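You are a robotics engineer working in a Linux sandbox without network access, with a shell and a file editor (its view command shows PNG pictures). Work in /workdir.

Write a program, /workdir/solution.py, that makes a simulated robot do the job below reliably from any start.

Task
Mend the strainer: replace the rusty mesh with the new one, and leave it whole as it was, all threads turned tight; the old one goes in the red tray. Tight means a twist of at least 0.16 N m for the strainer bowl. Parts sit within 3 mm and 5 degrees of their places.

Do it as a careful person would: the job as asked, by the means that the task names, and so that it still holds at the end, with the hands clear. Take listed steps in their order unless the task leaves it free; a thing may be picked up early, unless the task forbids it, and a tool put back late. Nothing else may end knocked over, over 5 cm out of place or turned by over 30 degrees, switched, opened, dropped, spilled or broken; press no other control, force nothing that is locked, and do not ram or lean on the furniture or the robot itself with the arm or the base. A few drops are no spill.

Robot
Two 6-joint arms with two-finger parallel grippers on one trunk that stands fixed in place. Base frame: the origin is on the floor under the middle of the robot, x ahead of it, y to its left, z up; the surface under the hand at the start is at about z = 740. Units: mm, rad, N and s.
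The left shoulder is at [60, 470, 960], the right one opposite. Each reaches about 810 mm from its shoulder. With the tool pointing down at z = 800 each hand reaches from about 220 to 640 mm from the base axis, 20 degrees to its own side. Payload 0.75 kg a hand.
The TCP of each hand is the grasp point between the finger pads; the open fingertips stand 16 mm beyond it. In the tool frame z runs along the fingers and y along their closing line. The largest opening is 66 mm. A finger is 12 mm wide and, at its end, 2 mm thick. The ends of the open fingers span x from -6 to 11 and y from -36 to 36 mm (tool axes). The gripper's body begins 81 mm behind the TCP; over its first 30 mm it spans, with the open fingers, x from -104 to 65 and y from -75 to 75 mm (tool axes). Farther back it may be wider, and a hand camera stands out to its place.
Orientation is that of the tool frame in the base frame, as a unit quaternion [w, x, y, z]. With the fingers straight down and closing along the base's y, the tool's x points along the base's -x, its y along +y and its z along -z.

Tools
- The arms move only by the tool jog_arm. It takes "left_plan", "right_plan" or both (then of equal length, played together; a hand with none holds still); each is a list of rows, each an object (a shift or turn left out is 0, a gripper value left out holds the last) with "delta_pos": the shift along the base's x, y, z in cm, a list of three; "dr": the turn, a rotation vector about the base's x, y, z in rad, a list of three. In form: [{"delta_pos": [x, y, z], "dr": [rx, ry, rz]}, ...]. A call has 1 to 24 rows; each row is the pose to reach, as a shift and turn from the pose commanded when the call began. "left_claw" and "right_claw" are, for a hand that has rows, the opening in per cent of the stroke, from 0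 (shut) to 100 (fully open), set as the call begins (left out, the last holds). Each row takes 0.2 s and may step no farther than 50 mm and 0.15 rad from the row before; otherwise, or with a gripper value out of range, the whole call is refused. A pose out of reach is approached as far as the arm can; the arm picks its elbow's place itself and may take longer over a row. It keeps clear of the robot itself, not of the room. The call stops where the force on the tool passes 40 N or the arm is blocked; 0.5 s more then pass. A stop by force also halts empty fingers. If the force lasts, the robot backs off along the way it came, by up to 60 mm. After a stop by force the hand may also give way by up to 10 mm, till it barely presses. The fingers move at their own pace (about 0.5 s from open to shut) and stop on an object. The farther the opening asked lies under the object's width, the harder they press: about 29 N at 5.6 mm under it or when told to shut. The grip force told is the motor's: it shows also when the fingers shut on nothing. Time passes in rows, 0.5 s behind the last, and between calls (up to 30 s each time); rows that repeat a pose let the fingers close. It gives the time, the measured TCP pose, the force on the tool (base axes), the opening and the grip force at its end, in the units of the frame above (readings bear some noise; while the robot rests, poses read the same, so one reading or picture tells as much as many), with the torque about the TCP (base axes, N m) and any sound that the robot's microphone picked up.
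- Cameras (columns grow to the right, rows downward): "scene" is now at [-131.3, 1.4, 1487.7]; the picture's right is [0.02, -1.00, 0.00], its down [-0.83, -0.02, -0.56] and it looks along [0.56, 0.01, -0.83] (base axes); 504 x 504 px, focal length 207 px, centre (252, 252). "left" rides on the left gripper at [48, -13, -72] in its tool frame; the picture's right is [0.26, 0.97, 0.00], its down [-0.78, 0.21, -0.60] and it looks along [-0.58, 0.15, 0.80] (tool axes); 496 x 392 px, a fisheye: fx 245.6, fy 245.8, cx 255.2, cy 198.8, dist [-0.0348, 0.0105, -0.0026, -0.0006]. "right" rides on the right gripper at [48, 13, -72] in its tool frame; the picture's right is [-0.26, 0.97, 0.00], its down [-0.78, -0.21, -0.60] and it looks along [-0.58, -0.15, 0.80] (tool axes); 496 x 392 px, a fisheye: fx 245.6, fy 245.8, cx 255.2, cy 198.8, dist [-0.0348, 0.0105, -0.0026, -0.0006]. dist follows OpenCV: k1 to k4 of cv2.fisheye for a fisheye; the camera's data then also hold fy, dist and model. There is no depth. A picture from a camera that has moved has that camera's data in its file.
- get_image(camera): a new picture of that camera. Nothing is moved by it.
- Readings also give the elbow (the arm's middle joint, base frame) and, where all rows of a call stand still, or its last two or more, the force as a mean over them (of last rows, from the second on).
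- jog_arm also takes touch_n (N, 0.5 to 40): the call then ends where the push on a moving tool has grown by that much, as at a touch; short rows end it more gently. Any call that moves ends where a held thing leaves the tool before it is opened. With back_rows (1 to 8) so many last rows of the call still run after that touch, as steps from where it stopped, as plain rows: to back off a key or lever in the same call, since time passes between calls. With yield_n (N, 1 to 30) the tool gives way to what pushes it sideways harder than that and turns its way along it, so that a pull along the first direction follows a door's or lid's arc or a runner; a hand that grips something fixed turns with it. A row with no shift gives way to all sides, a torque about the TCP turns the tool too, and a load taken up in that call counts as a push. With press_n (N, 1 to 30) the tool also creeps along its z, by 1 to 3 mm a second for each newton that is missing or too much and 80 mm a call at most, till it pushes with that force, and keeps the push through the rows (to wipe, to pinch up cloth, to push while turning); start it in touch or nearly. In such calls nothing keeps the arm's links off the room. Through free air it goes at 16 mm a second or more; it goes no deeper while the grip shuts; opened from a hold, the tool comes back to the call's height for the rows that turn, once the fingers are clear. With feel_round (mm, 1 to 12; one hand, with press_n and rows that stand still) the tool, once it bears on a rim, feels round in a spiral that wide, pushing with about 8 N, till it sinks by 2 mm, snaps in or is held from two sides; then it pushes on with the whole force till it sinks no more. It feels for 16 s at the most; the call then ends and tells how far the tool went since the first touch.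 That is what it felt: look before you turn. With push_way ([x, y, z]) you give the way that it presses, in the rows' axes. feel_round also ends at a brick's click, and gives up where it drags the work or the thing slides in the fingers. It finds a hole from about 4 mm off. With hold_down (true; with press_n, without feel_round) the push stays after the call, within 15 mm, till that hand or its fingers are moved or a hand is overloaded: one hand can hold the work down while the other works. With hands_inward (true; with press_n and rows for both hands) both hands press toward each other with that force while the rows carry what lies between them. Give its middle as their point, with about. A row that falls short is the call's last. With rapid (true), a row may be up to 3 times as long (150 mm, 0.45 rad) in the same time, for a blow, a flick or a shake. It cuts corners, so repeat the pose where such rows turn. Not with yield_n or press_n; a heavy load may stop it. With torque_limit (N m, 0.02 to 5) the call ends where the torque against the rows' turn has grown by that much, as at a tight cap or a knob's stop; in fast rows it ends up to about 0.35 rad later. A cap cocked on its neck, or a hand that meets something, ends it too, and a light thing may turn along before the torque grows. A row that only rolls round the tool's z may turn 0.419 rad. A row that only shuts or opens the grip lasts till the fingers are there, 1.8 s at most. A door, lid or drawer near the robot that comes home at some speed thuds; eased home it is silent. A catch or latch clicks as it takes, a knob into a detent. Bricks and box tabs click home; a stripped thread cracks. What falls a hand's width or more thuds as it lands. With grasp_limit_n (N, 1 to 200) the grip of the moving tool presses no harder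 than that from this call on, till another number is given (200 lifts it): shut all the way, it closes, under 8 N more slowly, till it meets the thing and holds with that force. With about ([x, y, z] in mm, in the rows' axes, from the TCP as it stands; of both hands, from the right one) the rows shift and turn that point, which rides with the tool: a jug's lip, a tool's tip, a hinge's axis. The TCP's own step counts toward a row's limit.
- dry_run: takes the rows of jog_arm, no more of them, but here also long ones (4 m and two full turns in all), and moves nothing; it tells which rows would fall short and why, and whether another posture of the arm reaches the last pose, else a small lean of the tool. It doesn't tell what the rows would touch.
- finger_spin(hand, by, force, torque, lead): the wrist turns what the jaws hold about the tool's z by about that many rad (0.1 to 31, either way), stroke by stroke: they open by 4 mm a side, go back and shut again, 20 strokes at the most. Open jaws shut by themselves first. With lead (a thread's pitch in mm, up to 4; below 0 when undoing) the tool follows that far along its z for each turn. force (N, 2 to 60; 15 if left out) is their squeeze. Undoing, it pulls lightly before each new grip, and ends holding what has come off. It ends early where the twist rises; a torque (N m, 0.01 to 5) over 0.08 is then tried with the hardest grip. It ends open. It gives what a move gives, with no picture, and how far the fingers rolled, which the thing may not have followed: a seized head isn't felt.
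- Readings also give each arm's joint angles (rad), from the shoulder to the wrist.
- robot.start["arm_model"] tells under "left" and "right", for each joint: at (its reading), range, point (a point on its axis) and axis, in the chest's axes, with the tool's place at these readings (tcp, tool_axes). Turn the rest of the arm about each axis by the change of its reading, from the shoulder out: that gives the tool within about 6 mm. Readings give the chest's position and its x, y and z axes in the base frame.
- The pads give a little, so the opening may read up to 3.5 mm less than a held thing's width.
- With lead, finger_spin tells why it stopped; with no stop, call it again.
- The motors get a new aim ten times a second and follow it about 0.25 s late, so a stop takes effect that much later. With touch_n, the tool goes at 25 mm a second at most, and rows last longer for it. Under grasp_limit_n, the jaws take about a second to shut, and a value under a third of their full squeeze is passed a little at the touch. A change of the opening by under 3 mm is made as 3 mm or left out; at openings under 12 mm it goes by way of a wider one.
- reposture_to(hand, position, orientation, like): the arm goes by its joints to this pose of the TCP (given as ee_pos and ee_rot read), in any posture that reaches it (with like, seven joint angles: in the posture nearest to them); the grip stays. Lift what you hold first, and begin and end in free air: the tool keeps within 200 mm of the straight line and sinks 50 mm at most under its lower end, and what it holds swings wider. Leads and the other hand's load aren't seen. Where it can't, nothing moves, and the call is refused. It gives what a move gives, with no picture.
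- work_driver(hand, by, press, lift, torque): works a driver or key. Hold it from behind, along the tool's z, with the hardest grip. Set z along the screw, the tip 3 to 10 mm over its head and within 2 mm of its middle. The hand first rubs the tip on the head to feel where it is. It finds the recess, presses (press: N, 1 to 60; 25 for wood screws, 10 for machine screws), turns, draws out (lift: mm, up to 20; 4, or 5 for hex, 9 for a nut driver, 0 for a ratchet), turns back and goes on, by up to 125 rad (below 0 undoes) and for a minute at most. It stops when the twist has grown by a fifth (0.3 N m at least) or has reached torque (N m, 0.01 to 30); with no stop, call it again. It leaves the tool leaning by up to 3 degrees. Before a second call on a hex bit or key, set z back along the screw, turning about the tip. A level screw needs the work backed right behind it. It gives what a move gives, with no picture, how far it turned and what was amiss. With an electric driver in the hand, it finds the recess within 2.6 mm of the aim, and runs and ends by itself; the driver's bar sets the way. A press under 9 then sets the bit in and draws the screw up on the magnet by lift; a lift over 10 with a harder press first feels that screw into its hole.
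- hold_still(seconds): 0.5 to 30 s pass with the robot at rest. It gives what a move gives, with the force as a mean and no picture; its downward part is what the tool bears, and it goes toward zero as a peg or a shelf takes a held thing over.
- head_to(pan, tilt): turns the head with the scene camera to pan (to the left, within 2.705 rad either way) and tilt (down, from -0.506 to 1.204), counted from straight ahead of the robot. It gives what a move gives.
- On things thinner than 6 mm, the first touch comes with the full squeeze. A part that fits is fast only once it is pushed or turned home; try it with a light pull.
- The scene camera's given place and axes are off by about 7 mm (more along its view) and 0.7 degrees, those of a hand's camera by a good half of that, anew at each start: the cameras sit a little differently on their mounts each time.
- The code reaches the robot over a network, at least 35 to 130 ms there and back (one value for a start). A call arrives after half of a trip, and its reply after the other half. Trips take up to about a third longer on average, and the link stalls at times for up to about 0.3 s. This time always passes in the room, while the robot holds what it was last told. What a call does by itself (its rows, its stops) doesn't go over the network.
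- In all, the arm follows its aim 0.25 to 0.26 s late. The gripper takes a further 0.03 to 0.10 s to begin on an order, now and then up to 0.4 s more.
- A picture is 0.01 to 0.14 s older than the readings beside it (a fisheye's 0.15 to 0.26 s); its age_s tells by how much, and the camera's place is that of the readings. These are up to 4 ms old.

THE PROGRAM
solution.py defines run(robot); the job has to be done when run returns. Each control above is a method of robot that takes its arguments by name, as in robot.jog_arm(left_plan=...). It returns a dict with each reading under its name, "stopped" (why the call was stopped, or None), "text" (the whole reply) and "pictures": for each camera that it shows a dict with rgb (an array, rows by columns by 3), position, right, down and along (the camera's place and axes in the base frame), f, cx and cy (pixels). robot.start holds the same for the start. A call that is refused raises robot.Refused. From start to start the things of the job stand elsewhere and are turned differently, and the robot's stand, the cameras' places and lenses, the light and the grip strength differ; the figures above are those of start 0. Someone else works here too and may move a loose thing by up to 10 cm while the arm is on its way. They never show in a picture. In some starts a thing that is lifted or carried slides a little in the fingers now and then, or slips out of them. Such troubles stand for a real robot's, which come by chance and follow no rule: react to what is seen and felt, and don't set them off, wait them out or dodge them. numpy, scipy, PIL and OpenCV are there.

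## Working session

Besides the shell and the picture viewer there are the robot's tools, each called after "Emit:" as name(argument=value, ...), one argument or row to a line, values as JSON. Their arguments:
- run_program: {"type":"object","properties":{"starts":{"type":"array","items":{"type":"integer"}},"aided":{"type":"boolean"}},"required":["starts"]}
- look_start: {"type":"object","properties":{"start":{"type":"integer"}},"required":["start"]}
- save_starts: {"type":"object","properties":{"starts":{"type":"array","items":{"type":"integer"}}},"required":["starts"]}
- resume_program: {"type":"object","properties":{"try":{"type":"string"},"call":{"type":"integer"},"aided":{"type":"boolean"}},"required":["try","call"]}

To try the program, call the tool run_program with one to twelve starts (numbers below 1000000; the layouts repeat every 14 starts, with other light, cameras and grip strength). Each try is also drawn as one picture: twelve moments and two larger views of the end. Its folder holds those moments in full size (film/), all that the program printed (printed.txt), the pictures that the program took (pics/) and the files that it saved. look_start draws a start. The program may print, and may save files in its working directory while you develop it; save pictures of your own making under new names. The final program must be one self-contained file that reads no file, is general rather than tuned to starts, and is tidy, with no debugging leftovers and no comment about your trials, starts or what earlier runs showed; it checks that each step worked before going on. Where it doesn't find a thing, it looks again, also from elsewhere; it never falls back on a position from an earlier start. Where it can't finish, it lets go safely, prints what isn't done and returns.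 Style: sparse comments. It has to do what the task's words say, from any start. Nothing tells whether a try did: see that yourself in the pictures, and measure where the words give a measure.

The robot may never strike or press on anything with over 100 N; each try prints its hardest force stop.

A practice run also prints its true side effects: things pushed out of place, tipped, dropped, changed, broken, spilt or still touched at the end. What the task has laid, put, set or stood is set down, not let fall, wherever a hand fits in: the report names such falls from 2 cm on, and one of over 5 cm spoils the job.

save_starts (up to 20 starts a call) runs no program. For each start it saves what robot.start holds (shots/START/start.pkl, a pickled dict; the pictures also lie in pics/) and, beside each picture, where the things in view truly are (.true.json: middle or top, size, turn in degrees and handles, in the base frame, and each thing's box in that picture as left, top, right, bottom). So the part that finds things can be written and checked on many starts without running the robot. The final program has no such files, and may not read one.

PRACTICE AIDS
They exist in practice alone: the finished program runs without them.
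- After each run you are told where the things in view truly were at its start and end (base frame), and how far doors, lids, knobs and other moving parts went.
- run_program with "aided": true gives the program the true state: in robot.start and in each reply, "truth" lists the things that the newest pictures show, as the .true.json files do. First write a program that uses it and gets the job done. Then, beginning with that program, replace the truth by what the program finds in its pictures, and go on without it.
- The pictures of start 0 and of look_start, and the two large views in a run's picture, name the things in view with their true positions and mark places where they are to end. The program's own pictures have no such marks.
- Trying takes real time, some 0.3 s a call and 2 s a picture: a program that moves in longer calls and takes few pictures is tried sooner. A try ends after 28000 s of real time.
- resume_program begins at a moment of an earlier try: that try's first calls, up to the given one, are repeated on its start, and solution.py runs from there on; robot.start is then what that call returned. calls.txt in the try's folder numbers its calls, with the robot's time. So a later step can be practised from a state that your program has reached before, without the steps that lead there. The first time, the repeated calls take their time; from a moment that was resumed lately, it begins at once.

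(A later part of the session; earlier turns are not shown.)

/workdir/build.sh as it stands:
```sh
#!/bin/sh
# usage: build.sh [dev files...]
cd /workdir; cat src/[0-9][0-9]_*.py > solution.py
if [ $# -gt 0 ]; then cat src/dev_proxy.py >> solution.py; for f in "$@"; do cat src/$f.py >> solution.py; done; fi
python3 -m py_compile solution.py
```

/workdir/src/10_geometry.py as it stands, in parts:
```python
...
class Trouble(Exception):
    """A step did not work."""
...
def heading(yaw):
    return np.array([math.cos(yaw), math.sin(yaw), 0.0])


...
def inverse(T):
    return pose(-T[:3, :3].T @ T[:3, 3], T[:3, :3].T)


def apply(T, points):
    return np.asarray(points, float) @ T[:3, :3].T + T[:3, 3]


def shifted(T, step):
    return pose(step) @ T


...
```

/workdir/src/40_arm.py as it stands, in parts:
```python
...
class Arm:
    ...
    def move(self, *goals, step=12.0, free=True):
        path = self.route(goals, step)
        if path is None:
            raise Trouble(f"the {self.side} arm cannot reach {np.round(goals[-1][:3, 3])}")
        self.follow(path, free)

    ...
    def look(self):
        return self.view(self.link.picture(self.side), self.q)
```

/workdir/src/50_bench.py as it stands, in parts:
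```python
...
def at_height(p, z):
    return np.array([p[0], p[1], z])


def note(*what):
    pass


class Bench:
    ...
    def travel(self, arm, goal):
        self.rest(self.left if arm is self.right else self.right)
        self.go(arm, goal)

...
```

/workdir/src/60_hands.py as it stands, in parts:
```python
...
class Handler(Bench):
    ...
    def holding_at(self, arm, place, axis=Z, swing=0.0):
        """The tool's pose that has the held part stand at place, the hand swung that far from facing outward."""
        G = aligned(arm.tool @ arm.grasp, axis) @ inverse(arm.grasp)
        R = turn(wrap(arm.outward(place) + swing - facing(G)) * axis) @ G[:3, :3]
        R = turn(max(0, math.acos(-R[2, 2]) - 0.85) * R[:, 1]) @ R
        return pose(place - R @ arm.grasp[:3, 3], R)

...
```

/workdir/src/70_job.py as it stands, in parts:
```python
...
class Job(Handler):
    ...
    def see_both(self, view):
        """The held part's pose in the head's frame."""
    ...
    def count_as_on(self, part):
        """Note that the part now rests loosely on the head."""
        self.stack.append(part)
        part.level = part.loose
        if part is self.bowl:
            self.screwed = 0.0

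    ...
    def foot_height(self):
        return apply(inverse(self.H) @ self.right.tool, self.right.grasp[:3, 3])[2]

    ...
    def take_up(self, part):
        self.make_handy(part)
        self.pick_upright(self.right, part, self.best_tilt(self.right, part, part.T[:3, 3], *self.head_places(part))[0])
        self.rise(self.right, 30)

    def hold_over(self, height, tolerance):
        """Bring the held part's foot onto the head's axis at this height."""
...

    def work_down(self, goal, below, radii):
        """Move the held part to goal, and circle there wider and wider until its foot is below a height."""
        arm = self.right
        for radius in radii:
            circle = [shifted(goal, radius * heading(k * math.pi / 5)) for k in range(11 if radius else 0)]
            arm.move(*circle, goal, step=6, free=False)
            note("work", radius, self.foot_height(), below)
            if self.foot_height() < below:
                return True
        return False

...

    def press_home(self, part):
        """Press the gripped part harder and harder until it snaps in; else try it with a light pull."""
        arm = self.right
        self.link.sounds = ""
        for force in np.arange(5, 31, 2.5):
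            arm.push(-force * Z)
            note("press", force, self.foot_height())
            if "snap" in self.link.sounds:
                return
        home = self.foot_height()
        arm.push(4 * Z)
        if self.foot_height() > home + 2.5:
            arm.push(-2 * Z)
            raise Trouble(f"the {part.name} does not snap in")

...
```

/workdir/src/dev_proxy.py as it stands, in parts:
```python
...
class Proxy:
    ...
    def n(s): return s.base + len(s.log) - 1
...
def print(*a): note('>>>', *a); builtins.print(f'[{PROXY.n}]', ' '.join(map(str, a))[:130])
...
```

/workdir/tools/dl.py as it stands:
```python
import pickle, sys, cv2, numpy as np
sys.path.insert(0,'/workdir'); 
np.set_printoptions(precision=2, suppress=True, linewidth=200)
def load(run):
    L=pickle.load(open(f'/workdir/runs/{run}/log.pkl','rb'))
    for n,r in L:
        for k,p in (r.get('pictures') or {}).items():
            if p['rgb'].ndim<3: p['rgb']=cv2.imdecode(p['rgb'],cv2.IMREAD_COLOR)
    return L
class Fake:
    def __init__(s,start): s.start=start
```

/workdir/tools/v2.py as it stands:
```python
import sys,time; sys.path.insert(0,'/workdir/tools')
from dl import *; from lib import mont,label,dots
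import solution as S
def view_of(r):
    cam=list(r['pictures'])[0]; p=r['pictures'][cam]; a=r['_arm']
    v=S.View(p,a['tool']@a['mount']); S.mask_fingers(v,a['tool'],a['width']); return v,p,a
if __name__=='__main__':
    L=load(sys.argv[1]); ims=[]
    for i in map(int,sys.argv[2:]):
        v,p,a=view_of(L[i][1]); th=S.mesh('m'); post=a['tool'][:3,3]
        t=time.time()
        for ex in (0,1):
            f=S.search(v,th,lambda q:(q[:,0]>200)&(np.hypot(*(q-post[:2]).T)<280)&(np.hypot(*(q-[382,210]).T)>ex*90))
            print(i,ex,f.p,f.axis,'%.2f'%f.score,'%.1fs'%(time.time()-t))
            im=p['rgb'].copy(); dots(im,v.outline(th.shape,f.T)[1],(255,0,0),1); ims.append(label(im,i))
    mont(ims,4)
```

```bash
cd /workdir; awk -F'[][ ]' '$2>=380 && $2<=440' runs/029_start3/notes.txt | cut -c1-110; python3 tools/v4.py 029_start3 1.0 $(grep 'rel cover' runs/029_start3/notes.txt | awk -F'[][ ]' '$2>=400 && $2<=427{print $2}' | tail -n 6)
```

```text
[380 523s] screw 18.4 0.05 0.0118
[381 524s] screw 18.5 0.16 0.0196
[382 524s] screw 18.6 0.13 0.0171
[383 525s] screw 18.7 0.31 0.0266
[384 526s] screw 18.7 0.25 0.0333
[385 526s] screw 18.7 0.25 0.03
[386 527s] screw 18.7 0.32 0.0329
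[387 528s] screw 18.8 0.33 0.0372
[388 529s] screw 18.8 0.37 0.0356
[389 530s] screw 18.8 0.35 0.0372
[390 530s] screw 18.9 0.32 0.0387
[391 531s] screw 18.9 0.33 0.036
[392 532s] screw 18.9 0.39 0.0419
[393 533s] screw 18.9 0.66 0.0719
[397 538s] TRUE (strainer head (391.0 -11 799.0) -121.0 0)
[397 538s] ===== pressing on the cover
[400 542s] cover [ 509.9 -159.5  738.9] [ 0.2  0.4 57.3] 0.803 0.784
[400 542s] align [ -0.5   3.5 -14. ] 0.626
[402 544s] cover [ 509.7 -159.4  739. ] [ 0.2  0.3 57.3] 0.72 0.664
[402 544s] align [ 2.2 -0.7  1.4] 0.248
[404 546s] cover [ 510.  -159.1  739.6] [ 0.1  0.1 57.3] 0.617 0.565
[404 546s] align [-1.3 -2.4 -0.8] 0.273
[406 547s] cover [ 509.7 -159.5  739.6] [ 0.1  0.3 57.3] 0.63 0.571
[406 547s] align [ 1.  -0.5  2.6] 0.329
[408 549s] cover [ 509.8 -159.   739.7] [ 0.1  0.1 57.3] 0.638 0.569
[408 549s] align [-0.3  0.8  0.4] 0.519
[410 551s] gripped 20.4
[411 551s] held [ 34.3   0.6 117.3] [-16.7  -0.4 -54.8] 0.623
[415 558s] held [ 34.1   0.8 117.3] [-16.6  -0.4 -54.8] 0.675
[415 558s] head [400.  -28.4 738.6] [-0.   0.4 57.3] 0.728 0.629 8 False
[415 558s] rel cover [ -1.3  -0.9 165. ] [-0.4 -0.5]
[415 558s] align [ 0.1  1.6 -2. ] 0.579
[417 560s] held [ 34.1   0.7 117.3] [-16.6  -0.4 -54.8] 0.656
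[417 560s] head [400.8 -28.2 738.1] [-0.2  0.4 57.3] 0.725 0.579 8 False
[417 560s] rel cover [ -0.6  -0.3 138. ] [ 0.3 -0.1]
[417 560s] align [ 0.1  0.6 -0.7] 0.316
[418 562s] work 0 126.7 130.0
[419 562s] held [ 34.2   0.7 117.3] [-16.7  -0.4 -54.8] 0.646
[419 562s] head [400.6 -28.1 737.7] [-0.3  0.2 57.3] 0.707 0.548 8 False
[419 562s] rel cover [  1.1  -1.4 127. ] [0.2 0.1]
[420 566s] work 0 62 61
[421 570s] work 2 62 61
[422 570s] held [ 35.9   0.7 116.9] [-17.6  -0.4 -54.5] 0.675
[422 570s] head [400.3 -26.9 738.1] [-0.5  0.5 57.3] 0.705 0.588 8 False
[422 570s] rel cover [-0.8 -1.  61.4] [ 0.  -0.4]
[423 572s] work 0 61.3 61
[424 576s] work 2 61.6 61
[425 576s] held [ 38.9   0.5 115.9] [-19.2  -0.3 -54. ] 0.657
[425 576s] head [400.  -27.1 738.1] [-0.2  0.  57.3] 0.7 0.561 8 False
[425 576s] rel cover [-0.2 -0.4 61.5] [1.  0.3]
[426 577s] work 0 61.1 61
[427 581s] work 2 61.5 61
[427 581s] >>> While pressing on the cover: the cover does not go down to its seat.
[429 587s] park [ 510. -160.  740.] 0 0.75
[431 591s] held [ 40.    0.6 115.2] [-19.8  -0.3 -53.8] 0.632
[433 595s] down 0 -0.277
[434 596s] down 3 2.55
[438 601s] cover [ 511.1 -156.8  739.3] [ 0.1  0.2 57.3] 0.699 0.638
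```

View /tmp/m.png

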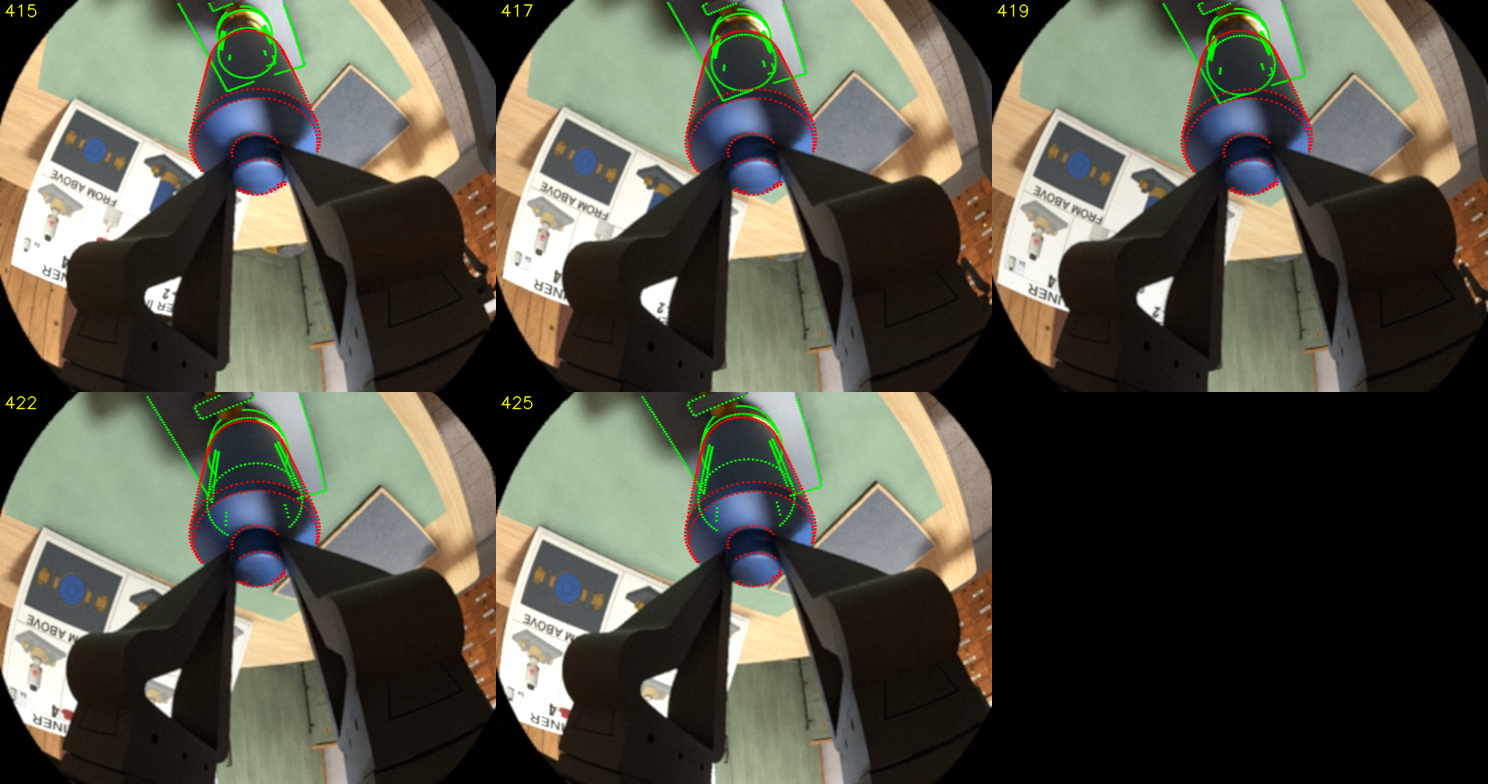

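```bash
cd /workdir && ls -la --time-style=full-iso runs/029_start3/ck_0.pkl runs/029_start3/log.pkl runs/029_start3/film.png runs/029_start1/ck_0.pkl runs/029_start1/log.pkl runs/029_start1/film.png | cut -c24-; nproc; for r in 029_start3 029_start1; do echo == $r; grep -E '=====|>>>|!!|work|stroke|park|bring|search|gripped|seated' runs/$r/notes.txt | awk -F'[][ ]' '$2<400' | cut -c1-90; done
```

```text
t     8921 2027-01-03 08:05:29.857203472 +0000 runs/029_start1/ck_0.pkl
t  1158645 1970-01-01 00:00:00.000000000 +0000 runs/029_start1/film.png
t 32835633 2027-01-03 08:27:53.253187538 +0000 runs/029_start1/log.pkl
t     8904 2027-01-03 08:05:29.857203472 +0000 runs/029_start3/ck_0.pkl
t  1253647 1970-01-01 00:00:00.000000000 +0000 runs/029_start3/film.png
t 58044799 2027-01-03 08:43:58.701228259 +0000 runs/029_start3/log.pkl
2
== 029_start3
[0 0s] ===== finding the strainer
[4 7s] ===== sighting it with the left hand
[13 25s] ===== sighting it with the right hand
[23 45s] ===== fetching the new mesh
[27 53s] search new mesh [360. 230. 740.] [328.2 199.1 752.7] [-1.  -0.2 -0. ] 0.769
[30 58s] search new mesh [302.4 194.7 752.3] [327.9 198.6 754.3] [-1.  -0.1 -0. ] 0.755
[43 75s] gripped 28.1
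[45 78s] park [ 330. -140.  740.] 0.7 0.75
[54 94s] ===== taking off the cover
[68 113s] gripped 20.4
[74 119s] !! {'heard': 'pop'}
[77 125s] park [ 510. -160.  740.] 0 0.75
[86 140s] ===== taking off the bowl
[103 164s] stroke 5.6 -0.04
[109 176s] stroke 5.58 -0.06
[119 191s] stroke 5.58 -0.09
[125 203s] stroke 5.59 -0.02
[140 222s] gripped 49
[146 232s] park [290.  60. 740.] 0 0.75
[155 245s] ===== taking off the keeper
[164 255s] gripped 16.9
[170 261s] !! {'heard': 'pop'}
[173 265s] park [ 510. -300.  740.] 0 0.75
[182 279s] ===== putting the rusty mesh in the tray
[197 295s] gripped 28.6
[214 321s] ===== putting on the new mesh
[225 334s] gripped 28.8
[239 351s] work 0 65.2 66
[241 353s] work 0 60.3 60
[242 356s] work 2 60.3 60
[244 358s] work 0 59.8 60
[248 363s] ===== pressing on the keeper
[259 376s] gripped 16.7
[269 388s] work 0 118.3 116.7
[270 392s] work 2 113.9 116.7
[272 394s] work 0 112.4 113.3
[276 398s] !! {'heard': 'snap'}
[280 402s] ===== screwing on the bowl
[297 419s] gripped 49
[307 432s] work 0 68.3 67
[308 436s] work 2 67.4 67
[309 440s] work 3.5 66.2 67
[311 442s] work 0 66.2 66.5
[397 538s] ===== pressing on the cover
== 029_start1
[0 0s] ===== finding the strainer
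[4 7s] ===== sighting it with the left hand
[13 25s] ===== sighting it with the right hand
[23 45s] ===== fetching the new mesh
[27 52s] search new mesh [360. 230. 740.] [551.3 102.6 739.8] [0. 0. 1.] 0.665
[30 58s] search new mesh [551.3 102.7 765.9] [532.2 115.1 750.8] [-0. -0.  1.] 0.808
[33 64s] search new mesh [532.1 115.  777. ] [531.5 114.2 750.4] [0. 0. 1.] 0.803
[33 64s] bring 1 left 0.3
[44 79s] gripped 28.6
[46 81s] park [430. -20. 740.] 0 0.75
[55 94s] ===== taking off the cover
[67 111s] gripped 20.2
[70 113s] !! {'heard': 'pop'}
[73 120s] park [ 590. -320.  740.] 0 0.75
[82 133s] ===== taking off the bowl
[95 154s] stroke 5.61 0.01
[103 167s] stroke 5.58 -0.04
[109 179s] stroke 5.6 -0.07
[115 191s] stroke 5.59 0.03
[130 209s] gripped 49
[135 217s] park [ 370. -240.  740.] 0 0.75
[144 231s] ===== taking off the keeper
[151 239s] gripped 16.3
[155 243s] !! {'heard': 'pop'}
[158 247s] park [ 610. -460.  740.] 0 0.75
[167 260s] ===== putting the rusty mesh in the tray
[182 277s] gripped 28.3
[198 300s] ===== putting on the new mesh
[207 311s] gripped 28.6
[217 324s] work 0 65.3 66
[219 326s] work 0 59.1 60
[223 331s] ===== pressing on the keeper
[230 340s] gripped 16.3
[242 355s] work 0 119.6 116.7
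[243 359s] work 2 116.5 116.7
[245 361s] work 0 114.5 113.3
[246 364s] work 2 113.7 113.3
[248 366s] work 0 112.4 113.3
[252 371s] !! {'heard': 'snap'}
[256 375s] ===== screwing on the bowl
[263 385s] gripped 49
[277 403s] work 0 65.4 67
[279 404s] work 0 65.8 66.5
[364 498s] ===== pressing on the cover
[371 507s] gripped 20.2
[381 520s] work 0 127.7 130.0
[383 523s] work 0 60.6 61
[387 528s] !! {'heard': 'snap'}
[391 533s] ===== checking the work
[398 544s] ===== end
```

```bash
cd /workdir && for r in 029_start1 025_start1; do ls -l --time-style=full-iso runs/$r/ck_*.pkl | awk '{print $7,$9}' | sort | cut -c1-8,19-; done; ls runs/029_start1/pics | wc -l; uptime; top -bn1 | head -12
```

```text
08:05:29 runs/029_start1/ck_0.pkl
08:05:41 runs/029_start1/ck_4.pkl
08:06:14 runs/029_start1/ck_13.pkl
08:06:48 runs/029_start1/ck_23.pkl
08:08:41 runs/029_start1/ck_55.pkl
08:10:14 runs/029_start1/ck_82.pkl
08:14:15 runs/029_start1/ck_144.pkl
08:15:27 runs/029_start1/ck_167.pkl
08:17:00 runs/029_start1/ck_198.pkl
08:18:21 runs/029_start1/ck_223.pkl
08:20:40 runs/029_start1/ck_256.pkl
08:25:56 runs/029_start1/ck_364.pkl
08:27:30 runs/029_start1/ck_391.pkl
08:27:53 runs/029_start1/ck_398.pkl
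06:33:41 runs/025_start1/ck_0.pkl
06:33:53 runs/025_start1/ck_4.pkl
06:34:18 runs/025_start1/ck_13.pkl
06:34:46 runs/025_start1/ck_23.pkl
06:35:57 runs/025_start1/ck_53.pkl
06:36:57 runs/025_start1/ck_76.pkl
06:39:44 runs/025_start1/ck_138.pkl
06:40:59 runs/025_start1/ck_173.pkl
06:41:59 runs/025_start1/ck_200.pkl
06:45:15 runs/025_start1/ck_294.pkl
220
 08:47:53 up 10:45,  0 users,  load average: 0.01, 0.01, 0.00
top - 08:47:53 up 10:45,  0 users,  load average: 0.01, 0.01, 0.00
Tasks: 81 total, 1 running, 80 sleep, 0 d-sleep, 0 stopped, 0 zombie
%Cpu(s):  0.0 us,  2.4 sy,  0.0 ni, 97.6 id,  0.0 wa,  0.0 hi,  0.0 si,  0.0 st 
MiB Mem :   3984.7 total,   3544.4 free,    296.7 used,    368.1 buff/cache     
MiB Swap:      0.0 total,      0.0 free,      0.0 used.   3688.0 avail Mem 

  PID USER      PR  NI    VIRT    RES    SHR S  %CPU  %MEM     TIME+ COMMAND
    1 root      10 -10   65972  13492   9952 S   0.0   0.3   1:25.28 process_a+
    2 root      20   0       0      0      0 S   0.0   0.0   0:00.01 kthreadd
    3 root      20   0       0      0      0 S   0.0   0.0   0:00.00 pool_work+
    4 root       0 -20       0      0      0 I   0.0   0.0   0:00.00 kworker/R+
    5 root       0 -20       0      0      0 I   0.0   0.0   0:00.00 kworker/R+
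```

```bash
cd /workdir && ls -l --time-style=full-iso runs/025_*/ck_0.pkl runs/025_*/log.pkl | awk '{print $7,$9}' | cut -c1-8,19-; python3 - <<'E'
p='src/70_job.py'; s=open(p).read()
old=s[s.index("    def work_down("):s.index("    def press_home(")]
new='''    def lower_onto(self, part):
        """Lower the held part in stages, circling wider and wider where it sticks; True once it is down."""
        arm = self.right
        for stage in sorted({max(height, part.loose - 3) for height in (part.entry - 6, part.entry - 15, 0)}, reverse=True):
            rel = inverse(self.H) @ arm.tool @ arm.grasp
            guided = rel[2, 3] < part.entry
            step = at_height(-apply(rel, guided * part.hold * Z), stage - rel[2, 3])
            goal = shifted(arm.tool, self.H[:3, :3] @ step)
            for radius in (0, 2, 3.5) if guided else (0, 2, 3.5, 5):
                circle = [shifted(goal, radius * heading(k * math.pi / 5)) for k in range(11 if radius else 0)]
                arm.move(*circle, goal, step=6, free=False)
                note("work", stage, radius, self.foot_height())
                if self.foot_height() < max(stage + 3, part.loose + 4.5):
                    break
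            else:
                return False
            self.see_both(arm.look())
        return True

    def put_on(self, part):
        arm = self.right
        self.take_up(part)
        self.travel(arm, self.holding_at(arm, apply(self.H, (part.clear + 20) * Z)))
        self.hold_over(part.clear + 12, 2.5)
        for _ in range(3):
            self.hold_over(part.entry + 5, 1.3)
            if self.lower_onto(part):
                return self.count_as_on(part)
            self.see_both(arm.look())
        raise Trouble(f"the {part.name} does not go on")

'''
s=s.replace(old,new); open(p,'w').write(s)
E
./build.sh none; python3 - <<'E'
import pickle,numpy as np
L=pickle.load(open('/workdir/runs/029_start1/log.pkl','rb'))
import collections
t=0;acc=collections.Counter();n=collections.Counter();rows=0
for name,r in L[1:]:
    n[name]+=1
    if name=='jog_arm':
        kw=r['_call'][1]; rows+=len(kw.get('right_plan') or kw.get('left_plan'))
        n['pics']+=len(r['pictures'])
print(n,rows,rows*.2)
E
```

```text
06:33:42 runs/025_start0/ck_0.pkl
06:53:34 runs/025_start0/log.pkl
06:33:41 runs/025_start1/ck_0.pkl
06:56:13 runs/025_start1/log.pkl
06:33:41 runs/025_start3/ck_0.pkl
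06:46:13 runs/025_start3/log.pkl
06:33:41 runs/025_start7/ck_0.pkl
07:02:41 runs/025_start7/log.pkl
Counter({'jog_arm': 290, 'get_image': 107, 'head_to': 1, 'pics': 0}) 1606 321.20000000000005
```

Emit:
run_program(
  starts=[100,102,104,106,107,109,110,111],
  aided=true,
)

```text
start 100: the program ran to its end; ended at 606 s after 429 calls; force stops 0; side effects: none; picture: runs/030_start100/film.png
truly, at the start (base frame, mm): strainer head middle [384.0, -101.0, 799.0], turned -143.0 degrees; new mesh middle [358.0, 218.0, 774.0], turned 162.0 degrees; strainer cover middle [384.0, -101.0, 856.0], turned -143.0 degrees; scrap top [376.0, -346.0, 744.0], turned -76.0 degrees; red tray middle [376.0, -346.0, 755.0], turned -76.0 degrees; strainer board middle [466.0, 267.0, 744.0], turned -88.0 degrees; leaflet middle [736.0, -59.0, 873.0], turned -91.0 degrees
truly, at the end (base frame, mm): strainer head middle [381.0, -101.0, 799.0], turned -142.0 degrees; new mesh middle [382.0, -100.0, 824.0], turned 124.0 degrees; strainer cover middle [381.0, -101.0, 856.0], turned -140.0 degrees; rusty mesh middle [377.0, -344.0, 770.0], turned -170.0 degrees; scrap top [376.0, -346.0, 744.0], turned -76.0 degrees; red tray middle [376.0, -346.0, 755.0], turned -76.0 degrees; strainer board middle [466.0, 267.0, 744.0], turned -88.0 degrees; purple towel middle [611.0, 518.0, 768.0], its own corners [[577.0, 557.0, 775.0], [549.0, 487.0, 803.0], [700.0, 462.0, 786.0], [702.0, 582.0, 757.0]], 19% lying open; green linen box middle [610.0, 520.0, 775.0], turned -90.0 degrees; banded pack of pillowcases middle [378.0, -786.0, 967.0], turned 179.0 degrees; banded pack of pillowcases middle [378.0, -786.0, 932.0], turned -178.0 degrees; banded pack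 of pillowcases middle [377.0, -786.0, 897.0], turned -178.0 degrees
[240] While pressing on the keeper: the keeper is not where it was.

start 102: the program ran to its end; ended at 626 s after 464 calls; force stops 1, the hardest at 40 N; side effects: none; picture: runs/030_start102/film.png
truly, at the start (base frame, mm): strainer head middle [382.0, -98.0, 799.0], turned -92.0 degrees; new mesh middle [252.0, 197.0, 774.0], turned 95.0 degrees; strainer cover middle [382.0, -98.0, 856.0], turned -92.0 degrees; scrap top [266.0, -345.0, 744.0], turned -82.0 degrees; strainer board middle [291.0, 231.0, 744.0], turned -72.0 degrees; red tray middle [266.0, -345.0, 755.0], turned -82.0 degrees; leaflet middle [648.0, 69.0, 873.0], turned -109.0 degrees; teal t-shirt middle [690.0, -513.0, 770.0], its own corners (two of the hem, then the upper outer ends) [[636.0, -529.0, 741.0], [648.0, -467.0, 741.0], [672.0, -417.0, 741.0], [735.0, -531.0, 741.0]], the middle of its top edge [678.0, -462.0, 773.0], 21% lying open
truly, at the end (base frame, mm): strainer head middle [381.0, -99.0, 799.0], turned -92.0 degrees; new mesh middle [381.0, -99.0, 824.0], turned 75.0 degrees; strainer cover middle [381.0, -99.0, 856.0], turned -90.0 degrees; rusty mesh middle [267.0, -345.0, 770.0], turned -106.0 degrees; scrap top [266.0, -345.0, 744.0], turned -82.0 degrees; red tray middle [266.0, -345.0, 755.0], turned -82.0 degrees; strainer board middle [291.0, 231.0, 744.0], turned -72.0 degrees; purple towel middle [511.0, 518.0, 768.0], its own corners [[477.0, 557.0, 775.0], [449.0, 487.0, 803.0], [600.0, 462.0, 786.0], [602.0, 582.0, 757.0]], 19% lying open; green linen box middle [510.0, 520.0, 775.0], turned -90.0 degrees; banded pack of pillowcases middle [278.0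, -786.0, 967.0], turned 179.0 degrees; teal t-shirt middle [690.0, -513.0, 770.0], its own corners (two of the hem, then the upper outer ends) [[636.0, -529.0, 741.0], [648.0, -467.0, 741.0], [672.0, -417.0, 741.0], [735.0, -531.0, 741.0]], the middle of its top edge [678.0, -462.0, 773.0], 21% lying open; banded pack of pillowcases middle [278.0, -786.0, 932.0], turned -178.0 degrees; banded pack of pillowcases middle [277.0, -786.0, 897.0], turned -178.0 degrees
[133] While taking off the bowl: the bowl did not touch down.
[137] While taking off the bowl: the right arm was stopped: stopped in row 6 (right hand): the force on the tool passed its limit at 40 
[230] While pressing on the keeper: the keeper is not where it was.

start 104: the program ran to its end; ended at 348 s after 236 calls; force stops 0; side effects: none; picture: runs/030_start104/film.png
truly, at the start (base frame, mm): strainer head middle [438.0, -94.0, 799.0], turned -123.0 degrees; new mesh middle [432.0, 219.0, 774.0], turned -54.0 degrees; strainer cover middle [438.0, -94.0, 856.0], turned -123.0 degrees; scrap top [307.0, -320.0, 744.0], turned -92.0 degrees; red tray middle [307.0, -320.0, 755.0], turned -92.0 degrees; strainer board middle [479.0, 244.0, 744.0], turned -88.0 degrees; leaflet middle [750.0, 11.0, 873.0], turned -93.0 degrees
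truly, at the end (base frame, mm): strainer head middle [438.0, -94.0, 799.0], turned -123.0 degrees; new mesh middle [438.0, -94.0, 824.0], turned -94.0 degrees; mesh keeper middle [622.0, -331.0, 748.0], turned -150.0 degrees; strainer bowl middle [291.0, -152.0, 786.0], turned 84.0 degrees; strainer cover middle [527.0, -257.0, 798.0], turned -143.0 degrees; rusty mesh middle [305.0, -321.0, 770.0], turned -138.0 degrees; scrap top [307.0, -319.0, 744.0], turned -92.0 degrees; red tray middle [307.0, -319.0, 755.0], turned -92.0 degrees; strainer board middle [479.0, 244.0, 744.0], turned -88.0 degrees; purple towel middle [611.0, 518.0, 768.0], its own corners [[577.0, 557.0, 775.0], [549.0, 487.0, 803.0], [700.0, 462.0, 786.0], [702.0, 582.0, 757.0]], 19% lying open; green linen box middle [610.0, 520.0, 775.0], turned -90.0 degrees; banded pack of pillowcases middle [378.0, -786.0, 967.0], turned 179.0 degrees; banded pack of pillowcases middle [378.0, -786.0, 932.0], turned -178.0 degrees; banded pack of pillowcases middle [377.0, -786.0, 897.0], turned -178.0 degrees
[223] While pressing on the keeper: the keeper is not where it was.
[231] While pressing on the keeper: neither hand can get at the keeper.
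[233] While pressing on the keeper: neither hand can get at the keeper.
[235] While pressing on the keeper: neither hand can get at the keeper.
[235] While pressing on the keeper: neither hand can get at the keeper.
[236] NOT DONE pressing on the keeper

start 106: the program ran to its end; ended at 541 s after 401 calls; force stops 0; side effects: none; picture: runs/030_start106/film.png
truly, at the start (base frame, mm): strainer head middle [377.0, -51.0, 799.0], turned -38.0 degrees; new mesh middle [413.0, 267.0, 774.0], turned 146.0 degrees; strainer cover middle [377.0, -51.0, 856.0], turned -38.0 degrees; scrap top [385.0, -307.0, 744.0], turned -100.0 degrees; red tray middle [385.0, -307.0, 755.0], turned -100.0 degrees; strainer board middle [440.0, 258.0, 744.0], turned -69.0 degrees
truly, at the end (base frame, mm): strainer head middle [377.0, -55.0, 799.0], turned -39.0 degrees; new mesh middle [378.0, -55.0, 824.0], turned 98.0 degrees; strainer cover middle [377.0, -55.0, 856.0], turned -38.0 degrees; rusty mesh middle [383.0, -306.0, 770.0], turned -76.0 degrees; scrap top [385.0, -307.0, 744.0], turned -100.0 degrees; red tray middle [385.0, -307.0, 755.0], turned -100.0 degrees; strainer board middle [440.0, 258.0, 744.0], turned -69.0 degrees; purple towel middle [611.0, 518.0, 768.0], its own corners [[577.0, 557.0, 775.0], [549.0, 487.0, 803.0], [700.0, 462.0, 786.0], [702.0, 582.0, 757.0]], 19% lying open; green linen box middle [610.0, 520.0, 775.0], turned -90.0 degrees; banded pack of pillowcases middle [378.0, -786.0, 967.0], turned 179.0 degrees; banded pack of pillowcases middle [378.0, -786.0, 932.0], turned -178.0 degrees; banded pack of pillowcases middle [377.0, -786.0, 897.0], turned -178.0 degrees

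start 107: the program ran to its end; ended at 639 s after 488 calls; force stops 0; side effects: none; picture: runs/030_start107/film.png
truly, at the start (base frame, mm): strainer head middle [443.0, -48.0, 799.0], turned -118.0 degrees; new mesh middle [411.0, 214.0, 774.0], turned 141.0 degrees; strainer cover middle [443.0, -48.0, 856.0], turned -118.0 degrees; scrap top [453.0, -399.0, 744.0], turned -103.0 degrees; strainer board middle [524.0, 196.0, 744.0], turned -91.0 degrees; red tray middle [453.0, -399.0, 755.0], turned -103.0 degrees
truly, at the end (base frame, mm): strainer head middle [439.0, -52.0, 799.0], turned -117.0 degrees; new mesh middle [438.0, -52.0, 824.0], turned 103.0 degrees; strainer cover middle [439.0, -52.0, 856.0], turned -119.0 degrees; rusty mesh middle [454.0, -401.0, 770.0], turned -153.0 degrees; scrap top [453.0, -399.0, 744.0], turned -103.0 degrees; red tray middle [453.0, -399.0, 755.0], turned -103.0 degrees; strainer board middle [524.0, 196.0, 744.0], turned -91.0 degrees; purple towel middle [661.0, 469.0, 768.0], its own corners [[627.0, 508.0, 775.0], [599.0, 437.0, 803.0], [750.0, 413.0, 786.0], [752.0, 533.0, 757.0]], 19% lying open; green linen box middle [660.0, 470.0, 775.0], turned -90.0 degrees
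[247] While pressing on the keeper: the keeper is not where it was.

start 109: the program ran to its end; ended at 563 s after 442 calls; force stops 0; side effects: none; picture: runs/030_start109/film.png
truly, at the start (base frame, mm): strainer head middle [391.0, -60.0, 799.0], turned -116.0 degrees; new mesh middle [356.0, 167.0, 774.0], turned 12.0 degrees; strainer cover middle [391.0, -60.0, 856.0], turned -116.0 degrees; scrap top [290.0, -352.0, 744.0], turned -94.0 degrees; strainer board middle [346.0, 236.0, 744.0], turned -82.0 degrees; red tray middle [290.0, -352.0, 755.0], turned -94.0 degrees; leaflet middle [687.0, -45.0, 873.0], turned -76.0 degrees
truly, at the end (base frame, mm): strainer head middle [389.0, -61.0, 799.0], turned -115.0 degrees; new mesh middle [389.0, -61.0, 824.0], turned -15.0 degrees; strainer cover middle [389.0, -61.0, 856.0], turned -117.0 degrees; rusty mesh middle [287.0, -350.0, 770.0], turned -142.0 degrees; scrap top [290.0, -352.0, 744.0], turned -94.0 degrees; red tray middle [290.0, -352.0, 755.0], turned -94.0 degrees; strainer board middle [346.0, 236.0, 744.0], turned -82.0 degrees; purple towel middle [561.0, 518.0, 768.0], its own corners [[527.0, 557.0, 775.0], [499.0, 487.0, 803.0], [650.0, 462.0, 786.0], [652.0, 582.0, 757.0]], 19% lying open; green linen box middle [560.0, 520.0, 775.0], turned -90.0 degrees; banded pack of pillowcases middle [328.0, -786.0, 967.0], turned 179.0 degrees; banded pack of pillowcases middle [328.0, -786.0, 932.0], turned -178.0 degrees; banded pack of pillowcases middle [327.0, -786.0, 897.0], turned -178.0 degrees

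start 110: the program ran to its end; ended at 623 s after 486 calls; force stops 0; side effects: none; picture: runs/030_start110/film.png
truly, at the start (base frame, mm): strainer head middle [305.0, -24.0, 799.0], turned -96.0 degrees; new mesh middle [263.0, 169.0, 774.0], turned 140.0 degrees; strainer cover middle [305.0, -24.0, 856.0], turned -96.0 degrees; scrap top [317.0, -357.0, 744.0], turned -52.0 degrees; red tray middle [317.0, -357.0, 755.0], turned -52.0 degrees; strainer board middle [363.0, 238.0, 744.0], turned -88.0 degrees; leaflet middle [650.0, 7.0, 873.0], turned -84.0 degrees
truly, at the end (base frame, mm): strainer head middle [303.0, -25.0, 799.0], turned -95.0 degrees; new mesh middle [303.0, -24.0, 824.0], turned 151.0 degrees; strainer cover middle [303.0, -25.0, 856.0], turned -95.0 degrees; rusty mesh middle [319.0, -358.0, 770.0], turned -139.0 degrees; scrap top [317.0, -357.0, 744.0], turned -52.0 degrees; red tray middle [317.0, -357.0, 755.0], turned -52.0 degrees; strainer board middle [363.0, 238.0, 744.0], turned -88.0 degrees; purple towel middle [511.0, 518.0, 768.0], its own corners [[477.0, 557.0, 775.0], [449.0, 487.0, 803.0], [600.0, 462.0, 786.0], [602.0, 582.0, 757.0]], 19% lying open; green linen box middle [510.0, 520.0, 775.0], turned -90.0 degrees; teal t-shirt middle [690.0, -513.0, 770.0], its own corners (two of the hem, then the upper outer ends) [[636.0, -529.0, 741.0], [648.0, -467.0, 741.0], [672.0, -417.0, 741.0], [735.0, -531.0, 741.0]], the middle of its top edge [678.0, -462.0, 773.0], 21% lying open; banded pack of pillowcases middle [278.0, -786.0, 967.0], turned 179.0 degrees; banded pack of pillowcases middle [278.0, -786.0, 932.0], turned -178.0 degrees
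[128] While fetching the new mesh: the new mesh cannot be brought within the right hand's reach.

start 111: the program ran to its end; ended at 532 s after 400 calls; force stops 0; side effects: none; picture: runs/030_start111/film.png
truly, at the start (base frame, mm): strainer head middle [499.0, -131.0, 799.0], turned -59.0 degrees; new mesh middle [403.0, 60.0, 774.0], turned -58.0 degrees; strainer cover middle [499.0, -131.0, 856.0], turned -59.0 degrees; scrap top [468.0, -418.0, 744.0], turned -59.0 degrees; strainer board middle [457.0, 138.0, 744.0], turned -92.0 degrees; red tray middle [468.0, -418.0, 755.0], turned -59.0 degrees
truly, at the end (base frame, mm): strainer head middle [496.0, -132.0, 799.0], turned -59.0 degrees; new mesh middle [496.0, -132.0, 824.0], turned -38.0 degrees; strainer cover middle [496.0, -132.0, 856.0], turned -60.0 degrees; rusty mesh middle [467.0, -418.0, 770.0], turned -92.0 degrees; scrap top [468.0, -418.0, 744.0], turned -59.0 degrees; red tray middle [468.0, -418.0, 755.0], turned -59.0 degrees; strainer board middle [457.0, 138.0, 744.0], turned -92.0 degrees; purple towel middle [661.0, 418.0, 768.0], its own corners [[627.0, 457.0, 775.0], [599.0, 387.0, 803.0], [750.0, 362.0, 786.0], [752.0, 482.0, 757.0]], 19% lying open; green linen box middle [660.0, 420.0, 775.0], turned -90.0 degrees
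```

```bash
cd /workdir; f() { echo "== $1"; awk -F'[][ ]' -v a=$2 -v b=$3 '$2>=a && $2<=b' runs/$1/notes.txt | grep -v -E '\] (head|held|TRUE|align)' | cut -c1-120; }; for s in 100 102 104 107; do echo "== $s"; grep -E '\] (keeper|park|search|>>>|bring|seated)' runs/030_start$s/notes.txt | awk -F'[][ ]' '$2>130 && $2<275' | cut -c1-130; done
```

```text
== 100
[142 225s] park [ 550. -400.  740.] 0 0.75
[166 258s] park [ 490. -520.  740.] 0 0.75
[175 274s] keeper [ 490.3 -518.5  740.8] [-0.5 -0.1 57.3] 0.743 0.723
[234 354s] keeper [ 490.3 -518.3  740.2] [-0.1  0.3 57.3] 0.776 0.717
[236 356s] keeper [ 485.8 -516.4  743.8] [-1.2  0.4 57.3] 0.496 0.484
[238 358s] keeper [ 490.  -518.6  740.7] [-0.1 -0.2 57.3] 0.62 0.604
[240 360s] keeper [ 485.3 -516.3  744.5] [-0.7  0.  57.3] 0.483 0.445
[240 360s] >>> While pressing on the keeper: the keeper is not where it was.
[245 369s] search keeper [ 490.  -518.6  749.2] [ 492.6 -518.9  738.3] [0. 0. 1.] 0.755
[248 374s] search keeper [ 492.6 -518.9  746.8] [ 491.2 -518.6  739.4] [-0.  0.  1.] 0.8
[251 379s] keeper [ 489.8 -518.1  740.5] [-0.3  0.1 57.3] 0.754 0.708
[253 382s] keeper [ 485.2 -516.5  744.3] [-0.3  0.4 57.3] 0.51 0.487
[255 384s] keeper [ 490.1 -518.2  740.4] [-0.   0.2 57.3] 0.637 0.595
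[257 386s] keeper [ 485.4 -516.4  744.4] [-0.6  0.1 57.3] 0.496 0.472
[259 388s] keeper [ 489.8 -518.3  740.6] [ 0.1  0.3 57.3] 0.655 0.642
[261 390s] keeper [ 485.9 -516.5  743.8] [-1.1  0.1 57.3] 0.518 0.488
== 102
[133 215s] >>> While taking off the bowl: the bowl did not touch down.
[133 215s] park [ 430. -420.  740.] 0 0.75
[137 224s] >>> While taking off the bowl: the right arm was stopped: stopped in row 6 (right hand): the force on the tool passed i
[137 224s] park [ 510. -400.  740.] 0 0.75
[163 258s] park [ 650. -320.  740.] 0 0.75
[171 270s] keeper [ 652.8 -318.1  738.6] [ 0.1  0.2 57.3] 0.703 0.669
[230 347s] keeper [ 632.9 -326.8  748.1] [ 0.1 -0.4 57.3] 0.233 0.2
[230 347s] >>> While pressing on the keeper: the keeper is not where it was.
[235 355s] search keeper [ 652.8 -318.1  747.1] [ 571.2 -268.9  738.8] [0. 0. 1.] 0.757
[238 358s] search keeper [ 571.3 -268.8  747.3] [ 570.9 -269.1  739. ] [0. 0. 1.] 0.772
[238 358s] bring 1 right 0
[241 363s] keeper [ 569.6 -269.3  739.6] [ 0.2 -0.6 57.3] 0.786 0.769
[243 365s] keeper [ 569.6 -269.5  739.2] [-0.4  1.6 57.3] 0.666 0.624
[245 367s] keeper [ 569.6 -269.6  739.3] [ 0.3 -1.1 57.3] 0.658 0.623
[247 369s] keeper [ 569.6 -269.6  738.9] [-0.8  1.  57.3] 0.638 0.568
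[249 371s] keeper [ 569.7 -269.5  739. ] [-0.2 -1.  57.3] 0.63 0.599
[251 373s] keeper [ 569.5 -269.5  739.1] [ 0.6 -0.5 57.3] 0.654 0.619
[255 377s] park [270.  40. 740.] 0 0.75
[265 394s] keeper [272.6  41.8 737.7] [-0.8 -0.  57.3] 0.707 0.675
[268 397s] keeper [272.4  41.6 738.8] [ 0.6 -0.5 57.3] 0.717 0.676
[270 399s] keeper [271.5  40.3 738. ] [ 0.6 -0.3 57.3] 0.702 0.658
[272 401s] keeper [272.3  41.3 738.6] [ 0.2 -0.5 57.3] 0.624 0.588
[274 403s] keeper [272.2  41.2 738.6] [-1.3 -0.7 57.3] 0.638 0.598
== 104
[136 213s] park [ 310. -160.  740.] 0 0.75
[159 243s] park [ 610. -380.  740.] 0 0.75
[167 255s] keeper [ 610.7 -378.9  742.7] [-0.1 -0.1 57.3] 0.79 0.77
[223 326s] keeper [ 608.6 -396.9  742.2] [ 0.   0.4 57.3] 0.217 0.167
[223 326s] >>> While pressing on the keeper: the keeper is not where it was.
[228 334s] search keeper [ 610.7 -378.9  751.2] [ 649.5 -331.1  738.9] [-0.  0.  1.] 0.781
[231 337s] search keeper [ 649.5 -331.1  747.4] [ 646.5 -332.1  741.6] [0. 0. 1.] 0.779
[231 337s] bring -0.951 right 0.3
[231 337s] >>> While pressing on the keeper: neither hand can get at the keeper.
[233 341s] bring -0.951 right 0.3
[233 341s] >>> While pressing on the keeper: neither hand can get at the keeper.
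[235 344s] bring -0.951 right 0.3
[235 344s] >>> While pressing on the keeper: neither hand can get at the keeper.
[235 344s] bring -0.951 right 0.3
[235 344s] >>> While pressing on the keeper: neither hand can get at the keeper.
[236 348s] >>> NOT DONE pressing on the keeper
== 107
[141 216s] park [ 370. -200.  740.] 0 0.75
[168 248s] park [ 610. -300.  740.] 0 0.75
[178 263s] keeper [ 612.6 -299.5  740.6] [-0.1 -0.1 57.3] 0.809 0.785
[247 346s] keeper [ 609.3 -311.9  736.9] [ 0.3  0.4 57.3] 0.199 0.147
[247 346s] >>> While pressing on the keeper: the keeper is not where it was.
[252 354s] search keeper [ 612.6 -299.5  749.1] [ 555.4 -373.9  739.6] [0. 0. 1.] 0.774
[255 358s] search keeper [ 555.5 -373.8  748.1] [ 555.1 -374.3  740.2] [-0.  0.  1.] 0.803
[255 358s] bring 0.175 right 0.3
[258 364s] keeper [ 553.3 -373.8  741.2] [-0.2  0.4 57.3] 0.841 0.814
[260 366s] keeper [ 552.7 -373.7  741.9] [ 0.2 -0.2 57.3] 0.755 0.725
[262 368s] keeper [ 552.5 -374.   742. ] [ 0.3 -0.  57.3] 0.746 0.705
[266 372s] park [330.  40. 740.] 0 0.75
```

```bash
cd /workdir && cat tools/v5.py | head -20; python3 tools/v5.py 030_start100 keeper 2.0 234 236 238 240
```

```text
import sys,time; sys.path.insert(0,'/workdir/tools')
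from v4 import *
L=load(sys.argv[1]); name=sys.argv[2]; z=float(sys.argv[3]); ims=[]; P=parts()
for i in map(int,sys.argv[4:]):
    v,p,a=view_of(L[i][1]); b=after(L,i) or a
    im=cv2.resize(p['rgb'],None,fx=z,fy=z,interpolation=cv2.INTER_CUBIC); T=b['parts'][name]
    if a['held']==name: T=a['tool']@b['grasp']
    if T is None: T=after(L,i+3)['parts'][name]
    uv=v.outline(P[name].shape,T)[1]; dots(im,uv,(255,0,0),z,.7)
    c=uv.mean(0)*z; x=int(np.clip(c[0]-248,0,im.shape[1]-496)); y=int(np.clip(c[1]-196,0,im.shape[0]-392))
    ims.append(label(im[y:y+392,x:x+496].copy(),i))
mont(ims,3 if len(ims) in (3,5,6,9) else min(4,len(ims)))
```

View /tmp/m.png

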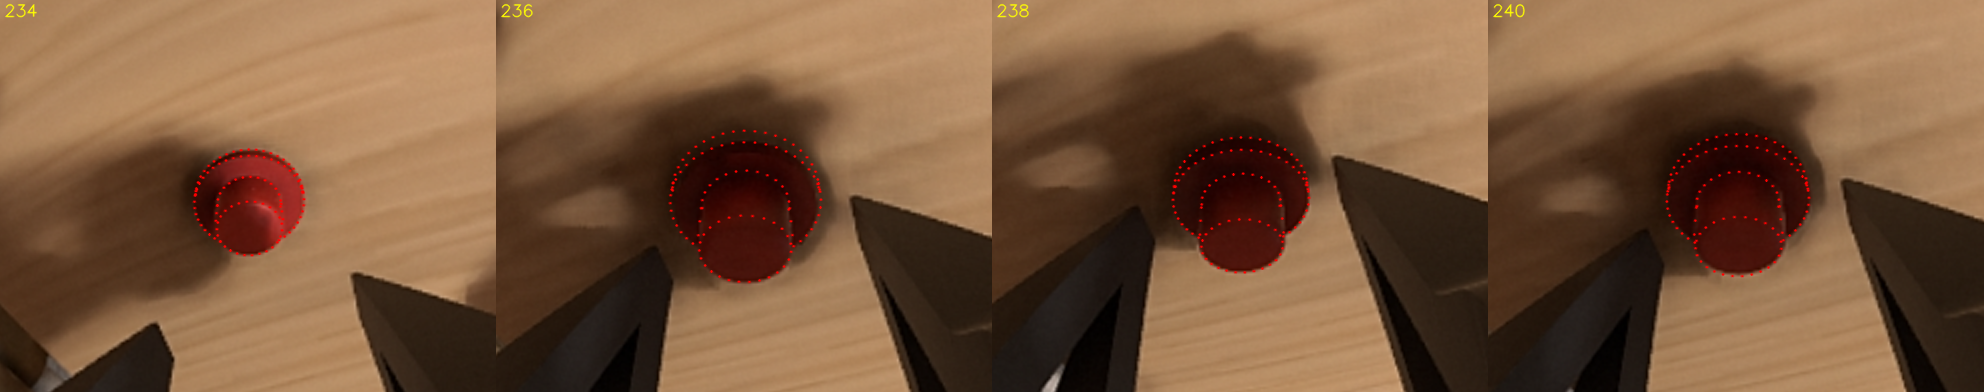

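```bash
cd /workdir && f() { echo "== $1"; awk -F'[][ ]' -v a=$2 -v b=$3 '$2>=a && $2<=b' runs/$1/notes.txt | grep -v -E "$4" | cut -c1-130; }; f 030_start102 112 146 '\] (TRUE|align)'; f 030_start110 23 160 '\] (head|held|TRUE|align|new mesh|down)'
```

```text
== 030_start102
[112 184s] stroke 5.58 -0.05
[119 193s] head [379.7 -95.  738.8] [-0.3  0.3 57.3] 0.769 0.707 8 False
[121 197s] head [378.6 -96.6 740.4] [-0.3  0.2 57.3] 0.668 0.629 8 False
[123 198s] head [378.6 -96.1 740.3] [-0.2  0.2 57.3] 0.66 0.612 8 False
[125 201s] gripped 48.3
[126 201s] held [15.4 -0.3 62.9] [-14.8   0.3 -55.4] 0.682
[126 201s] held [15.3 -0.3 62.9] [-14.8   0.3 -55.4] 0.677
[126 201s] head [378.7 -96.2 740.3] [-0.3  0.2 57.3] 0.648 0.601 8 False
[126 201s] rel bowl [-1.3 -0.1 64.8] [0.7 0.1]
[127 203s] pull 1 6.1
[128 203s] held [15.3 -0.3 62.8] [-14.7   0.4 -55.4] 0.683
[128 203s] head [379.  -96.1 739.8] [-0.1  0.4 57.3] 0.688 0.638 8 False
[128 203s] rel bowl [-2.4 -0.3 71.5] [0.3 0.4]
[129 207s] park [ 590. -300.  740.] 0 0.75
[131 212s] held [15.8  0.5 62.7] [-15.   -0.6 -55.3] 0.427
[133 215s] down 0 16.5
[133 215s] >>> While taking off the bowl: the bowl did not touch down.
[133 215s] park [ 430. -420.  740.] 0 0.75
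[135 220s] held [19.7  0.4 62.7] [-18.5  -0.  -54.2] 0.464
[137 224s] !! {'stopped': 'stopped in row 6 (right hand): the force on the tool passed its limit at 40 N (the readings are from af
[137 224s] >>> While taking off the bowl: the right arm was stopped: stopped in row 6 (right hand): the force on the tool passed i
[137 224s] park [ 510. -400.  740.] 0 0.75
[139 228s] held [29.8 -0.5 71.7] [-24.   -0.1 -52. ] 0.486
[141 232s] down 0 4.81
[145 236s] bowl [ 506.6 -400.2  741.3] [-0.  -0.3 57.3] 0.767 0.72
== 030_start110
[23 44s] view [295.5 -31.8 731.5] 0.791
[23 44s] view [289.9 -20.9 743.6] 0.739
[23 44s] view [292.  -40.7 728.5] 0.81
[23 44s] view [294.3 -31.5 734.5] 0.753
[23 44s] calibrated [  0.    8.2   0.4 -71.9 -42.9   4.3] [-26.   -7.7   5.5] [324.2 -29.9 740.8]
[23 44s] ===== fetching the new mesh
[27 51s] search new mesh [360. 230. 740.] [254.  153.4 746.7] [-0.  0.  1.] 0.757
[30 57s] search new mesh [253.6 154.  772.9] [253.3 157.5 751. ] [-0.  0.  1.] 0.83
[30 57s] bring 0.847 left 0
[45 74s] gripped 28.2
[47 76s] park [410.  60. 740.] 0 0.75
[56 89s] bring 1 left 0.3
[67 101s] gripped 28.2
[69 103s] park [410.  60. 740.] 0 0.75
[78 115s] bring 1 left 0.3
[93 130s] gripped 28.2
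[95 132s] park [410.  60. 740.] 0 0.75
[104 144s] bring 1 left 0.3
[117 156s] gripped 28.2
[119 158s] park [410.  60. 740.] 0 0.75
[128 169s] >>> While fetching the new mesh: the new mesh cannot be brought within the right hand's reach.
[130 174s] ===== taking off the cover
[144 190s] gripped 20.1
[145 190s] rel cover [ 0.2  0.1 58. ] [-0.1 -0.1]
[146 192s] pull 1 0.00211
[147 193s] pull 2 0.00245
[148 194s] pull 3 -0.012
[149 196s] pull 4 -0.0116
[150 197s] pull 5 0.0899
[151 198s] pull 6 0.0416
[152 199s] !! {'heard': 'pop'}
[152 199s] pull 7 18.3
[153 199s] rel cover [-0.8  1.1 75.7] [3.3 0.1]
[155 205s] park [ 430. -180.  740.] 0 0.75
```

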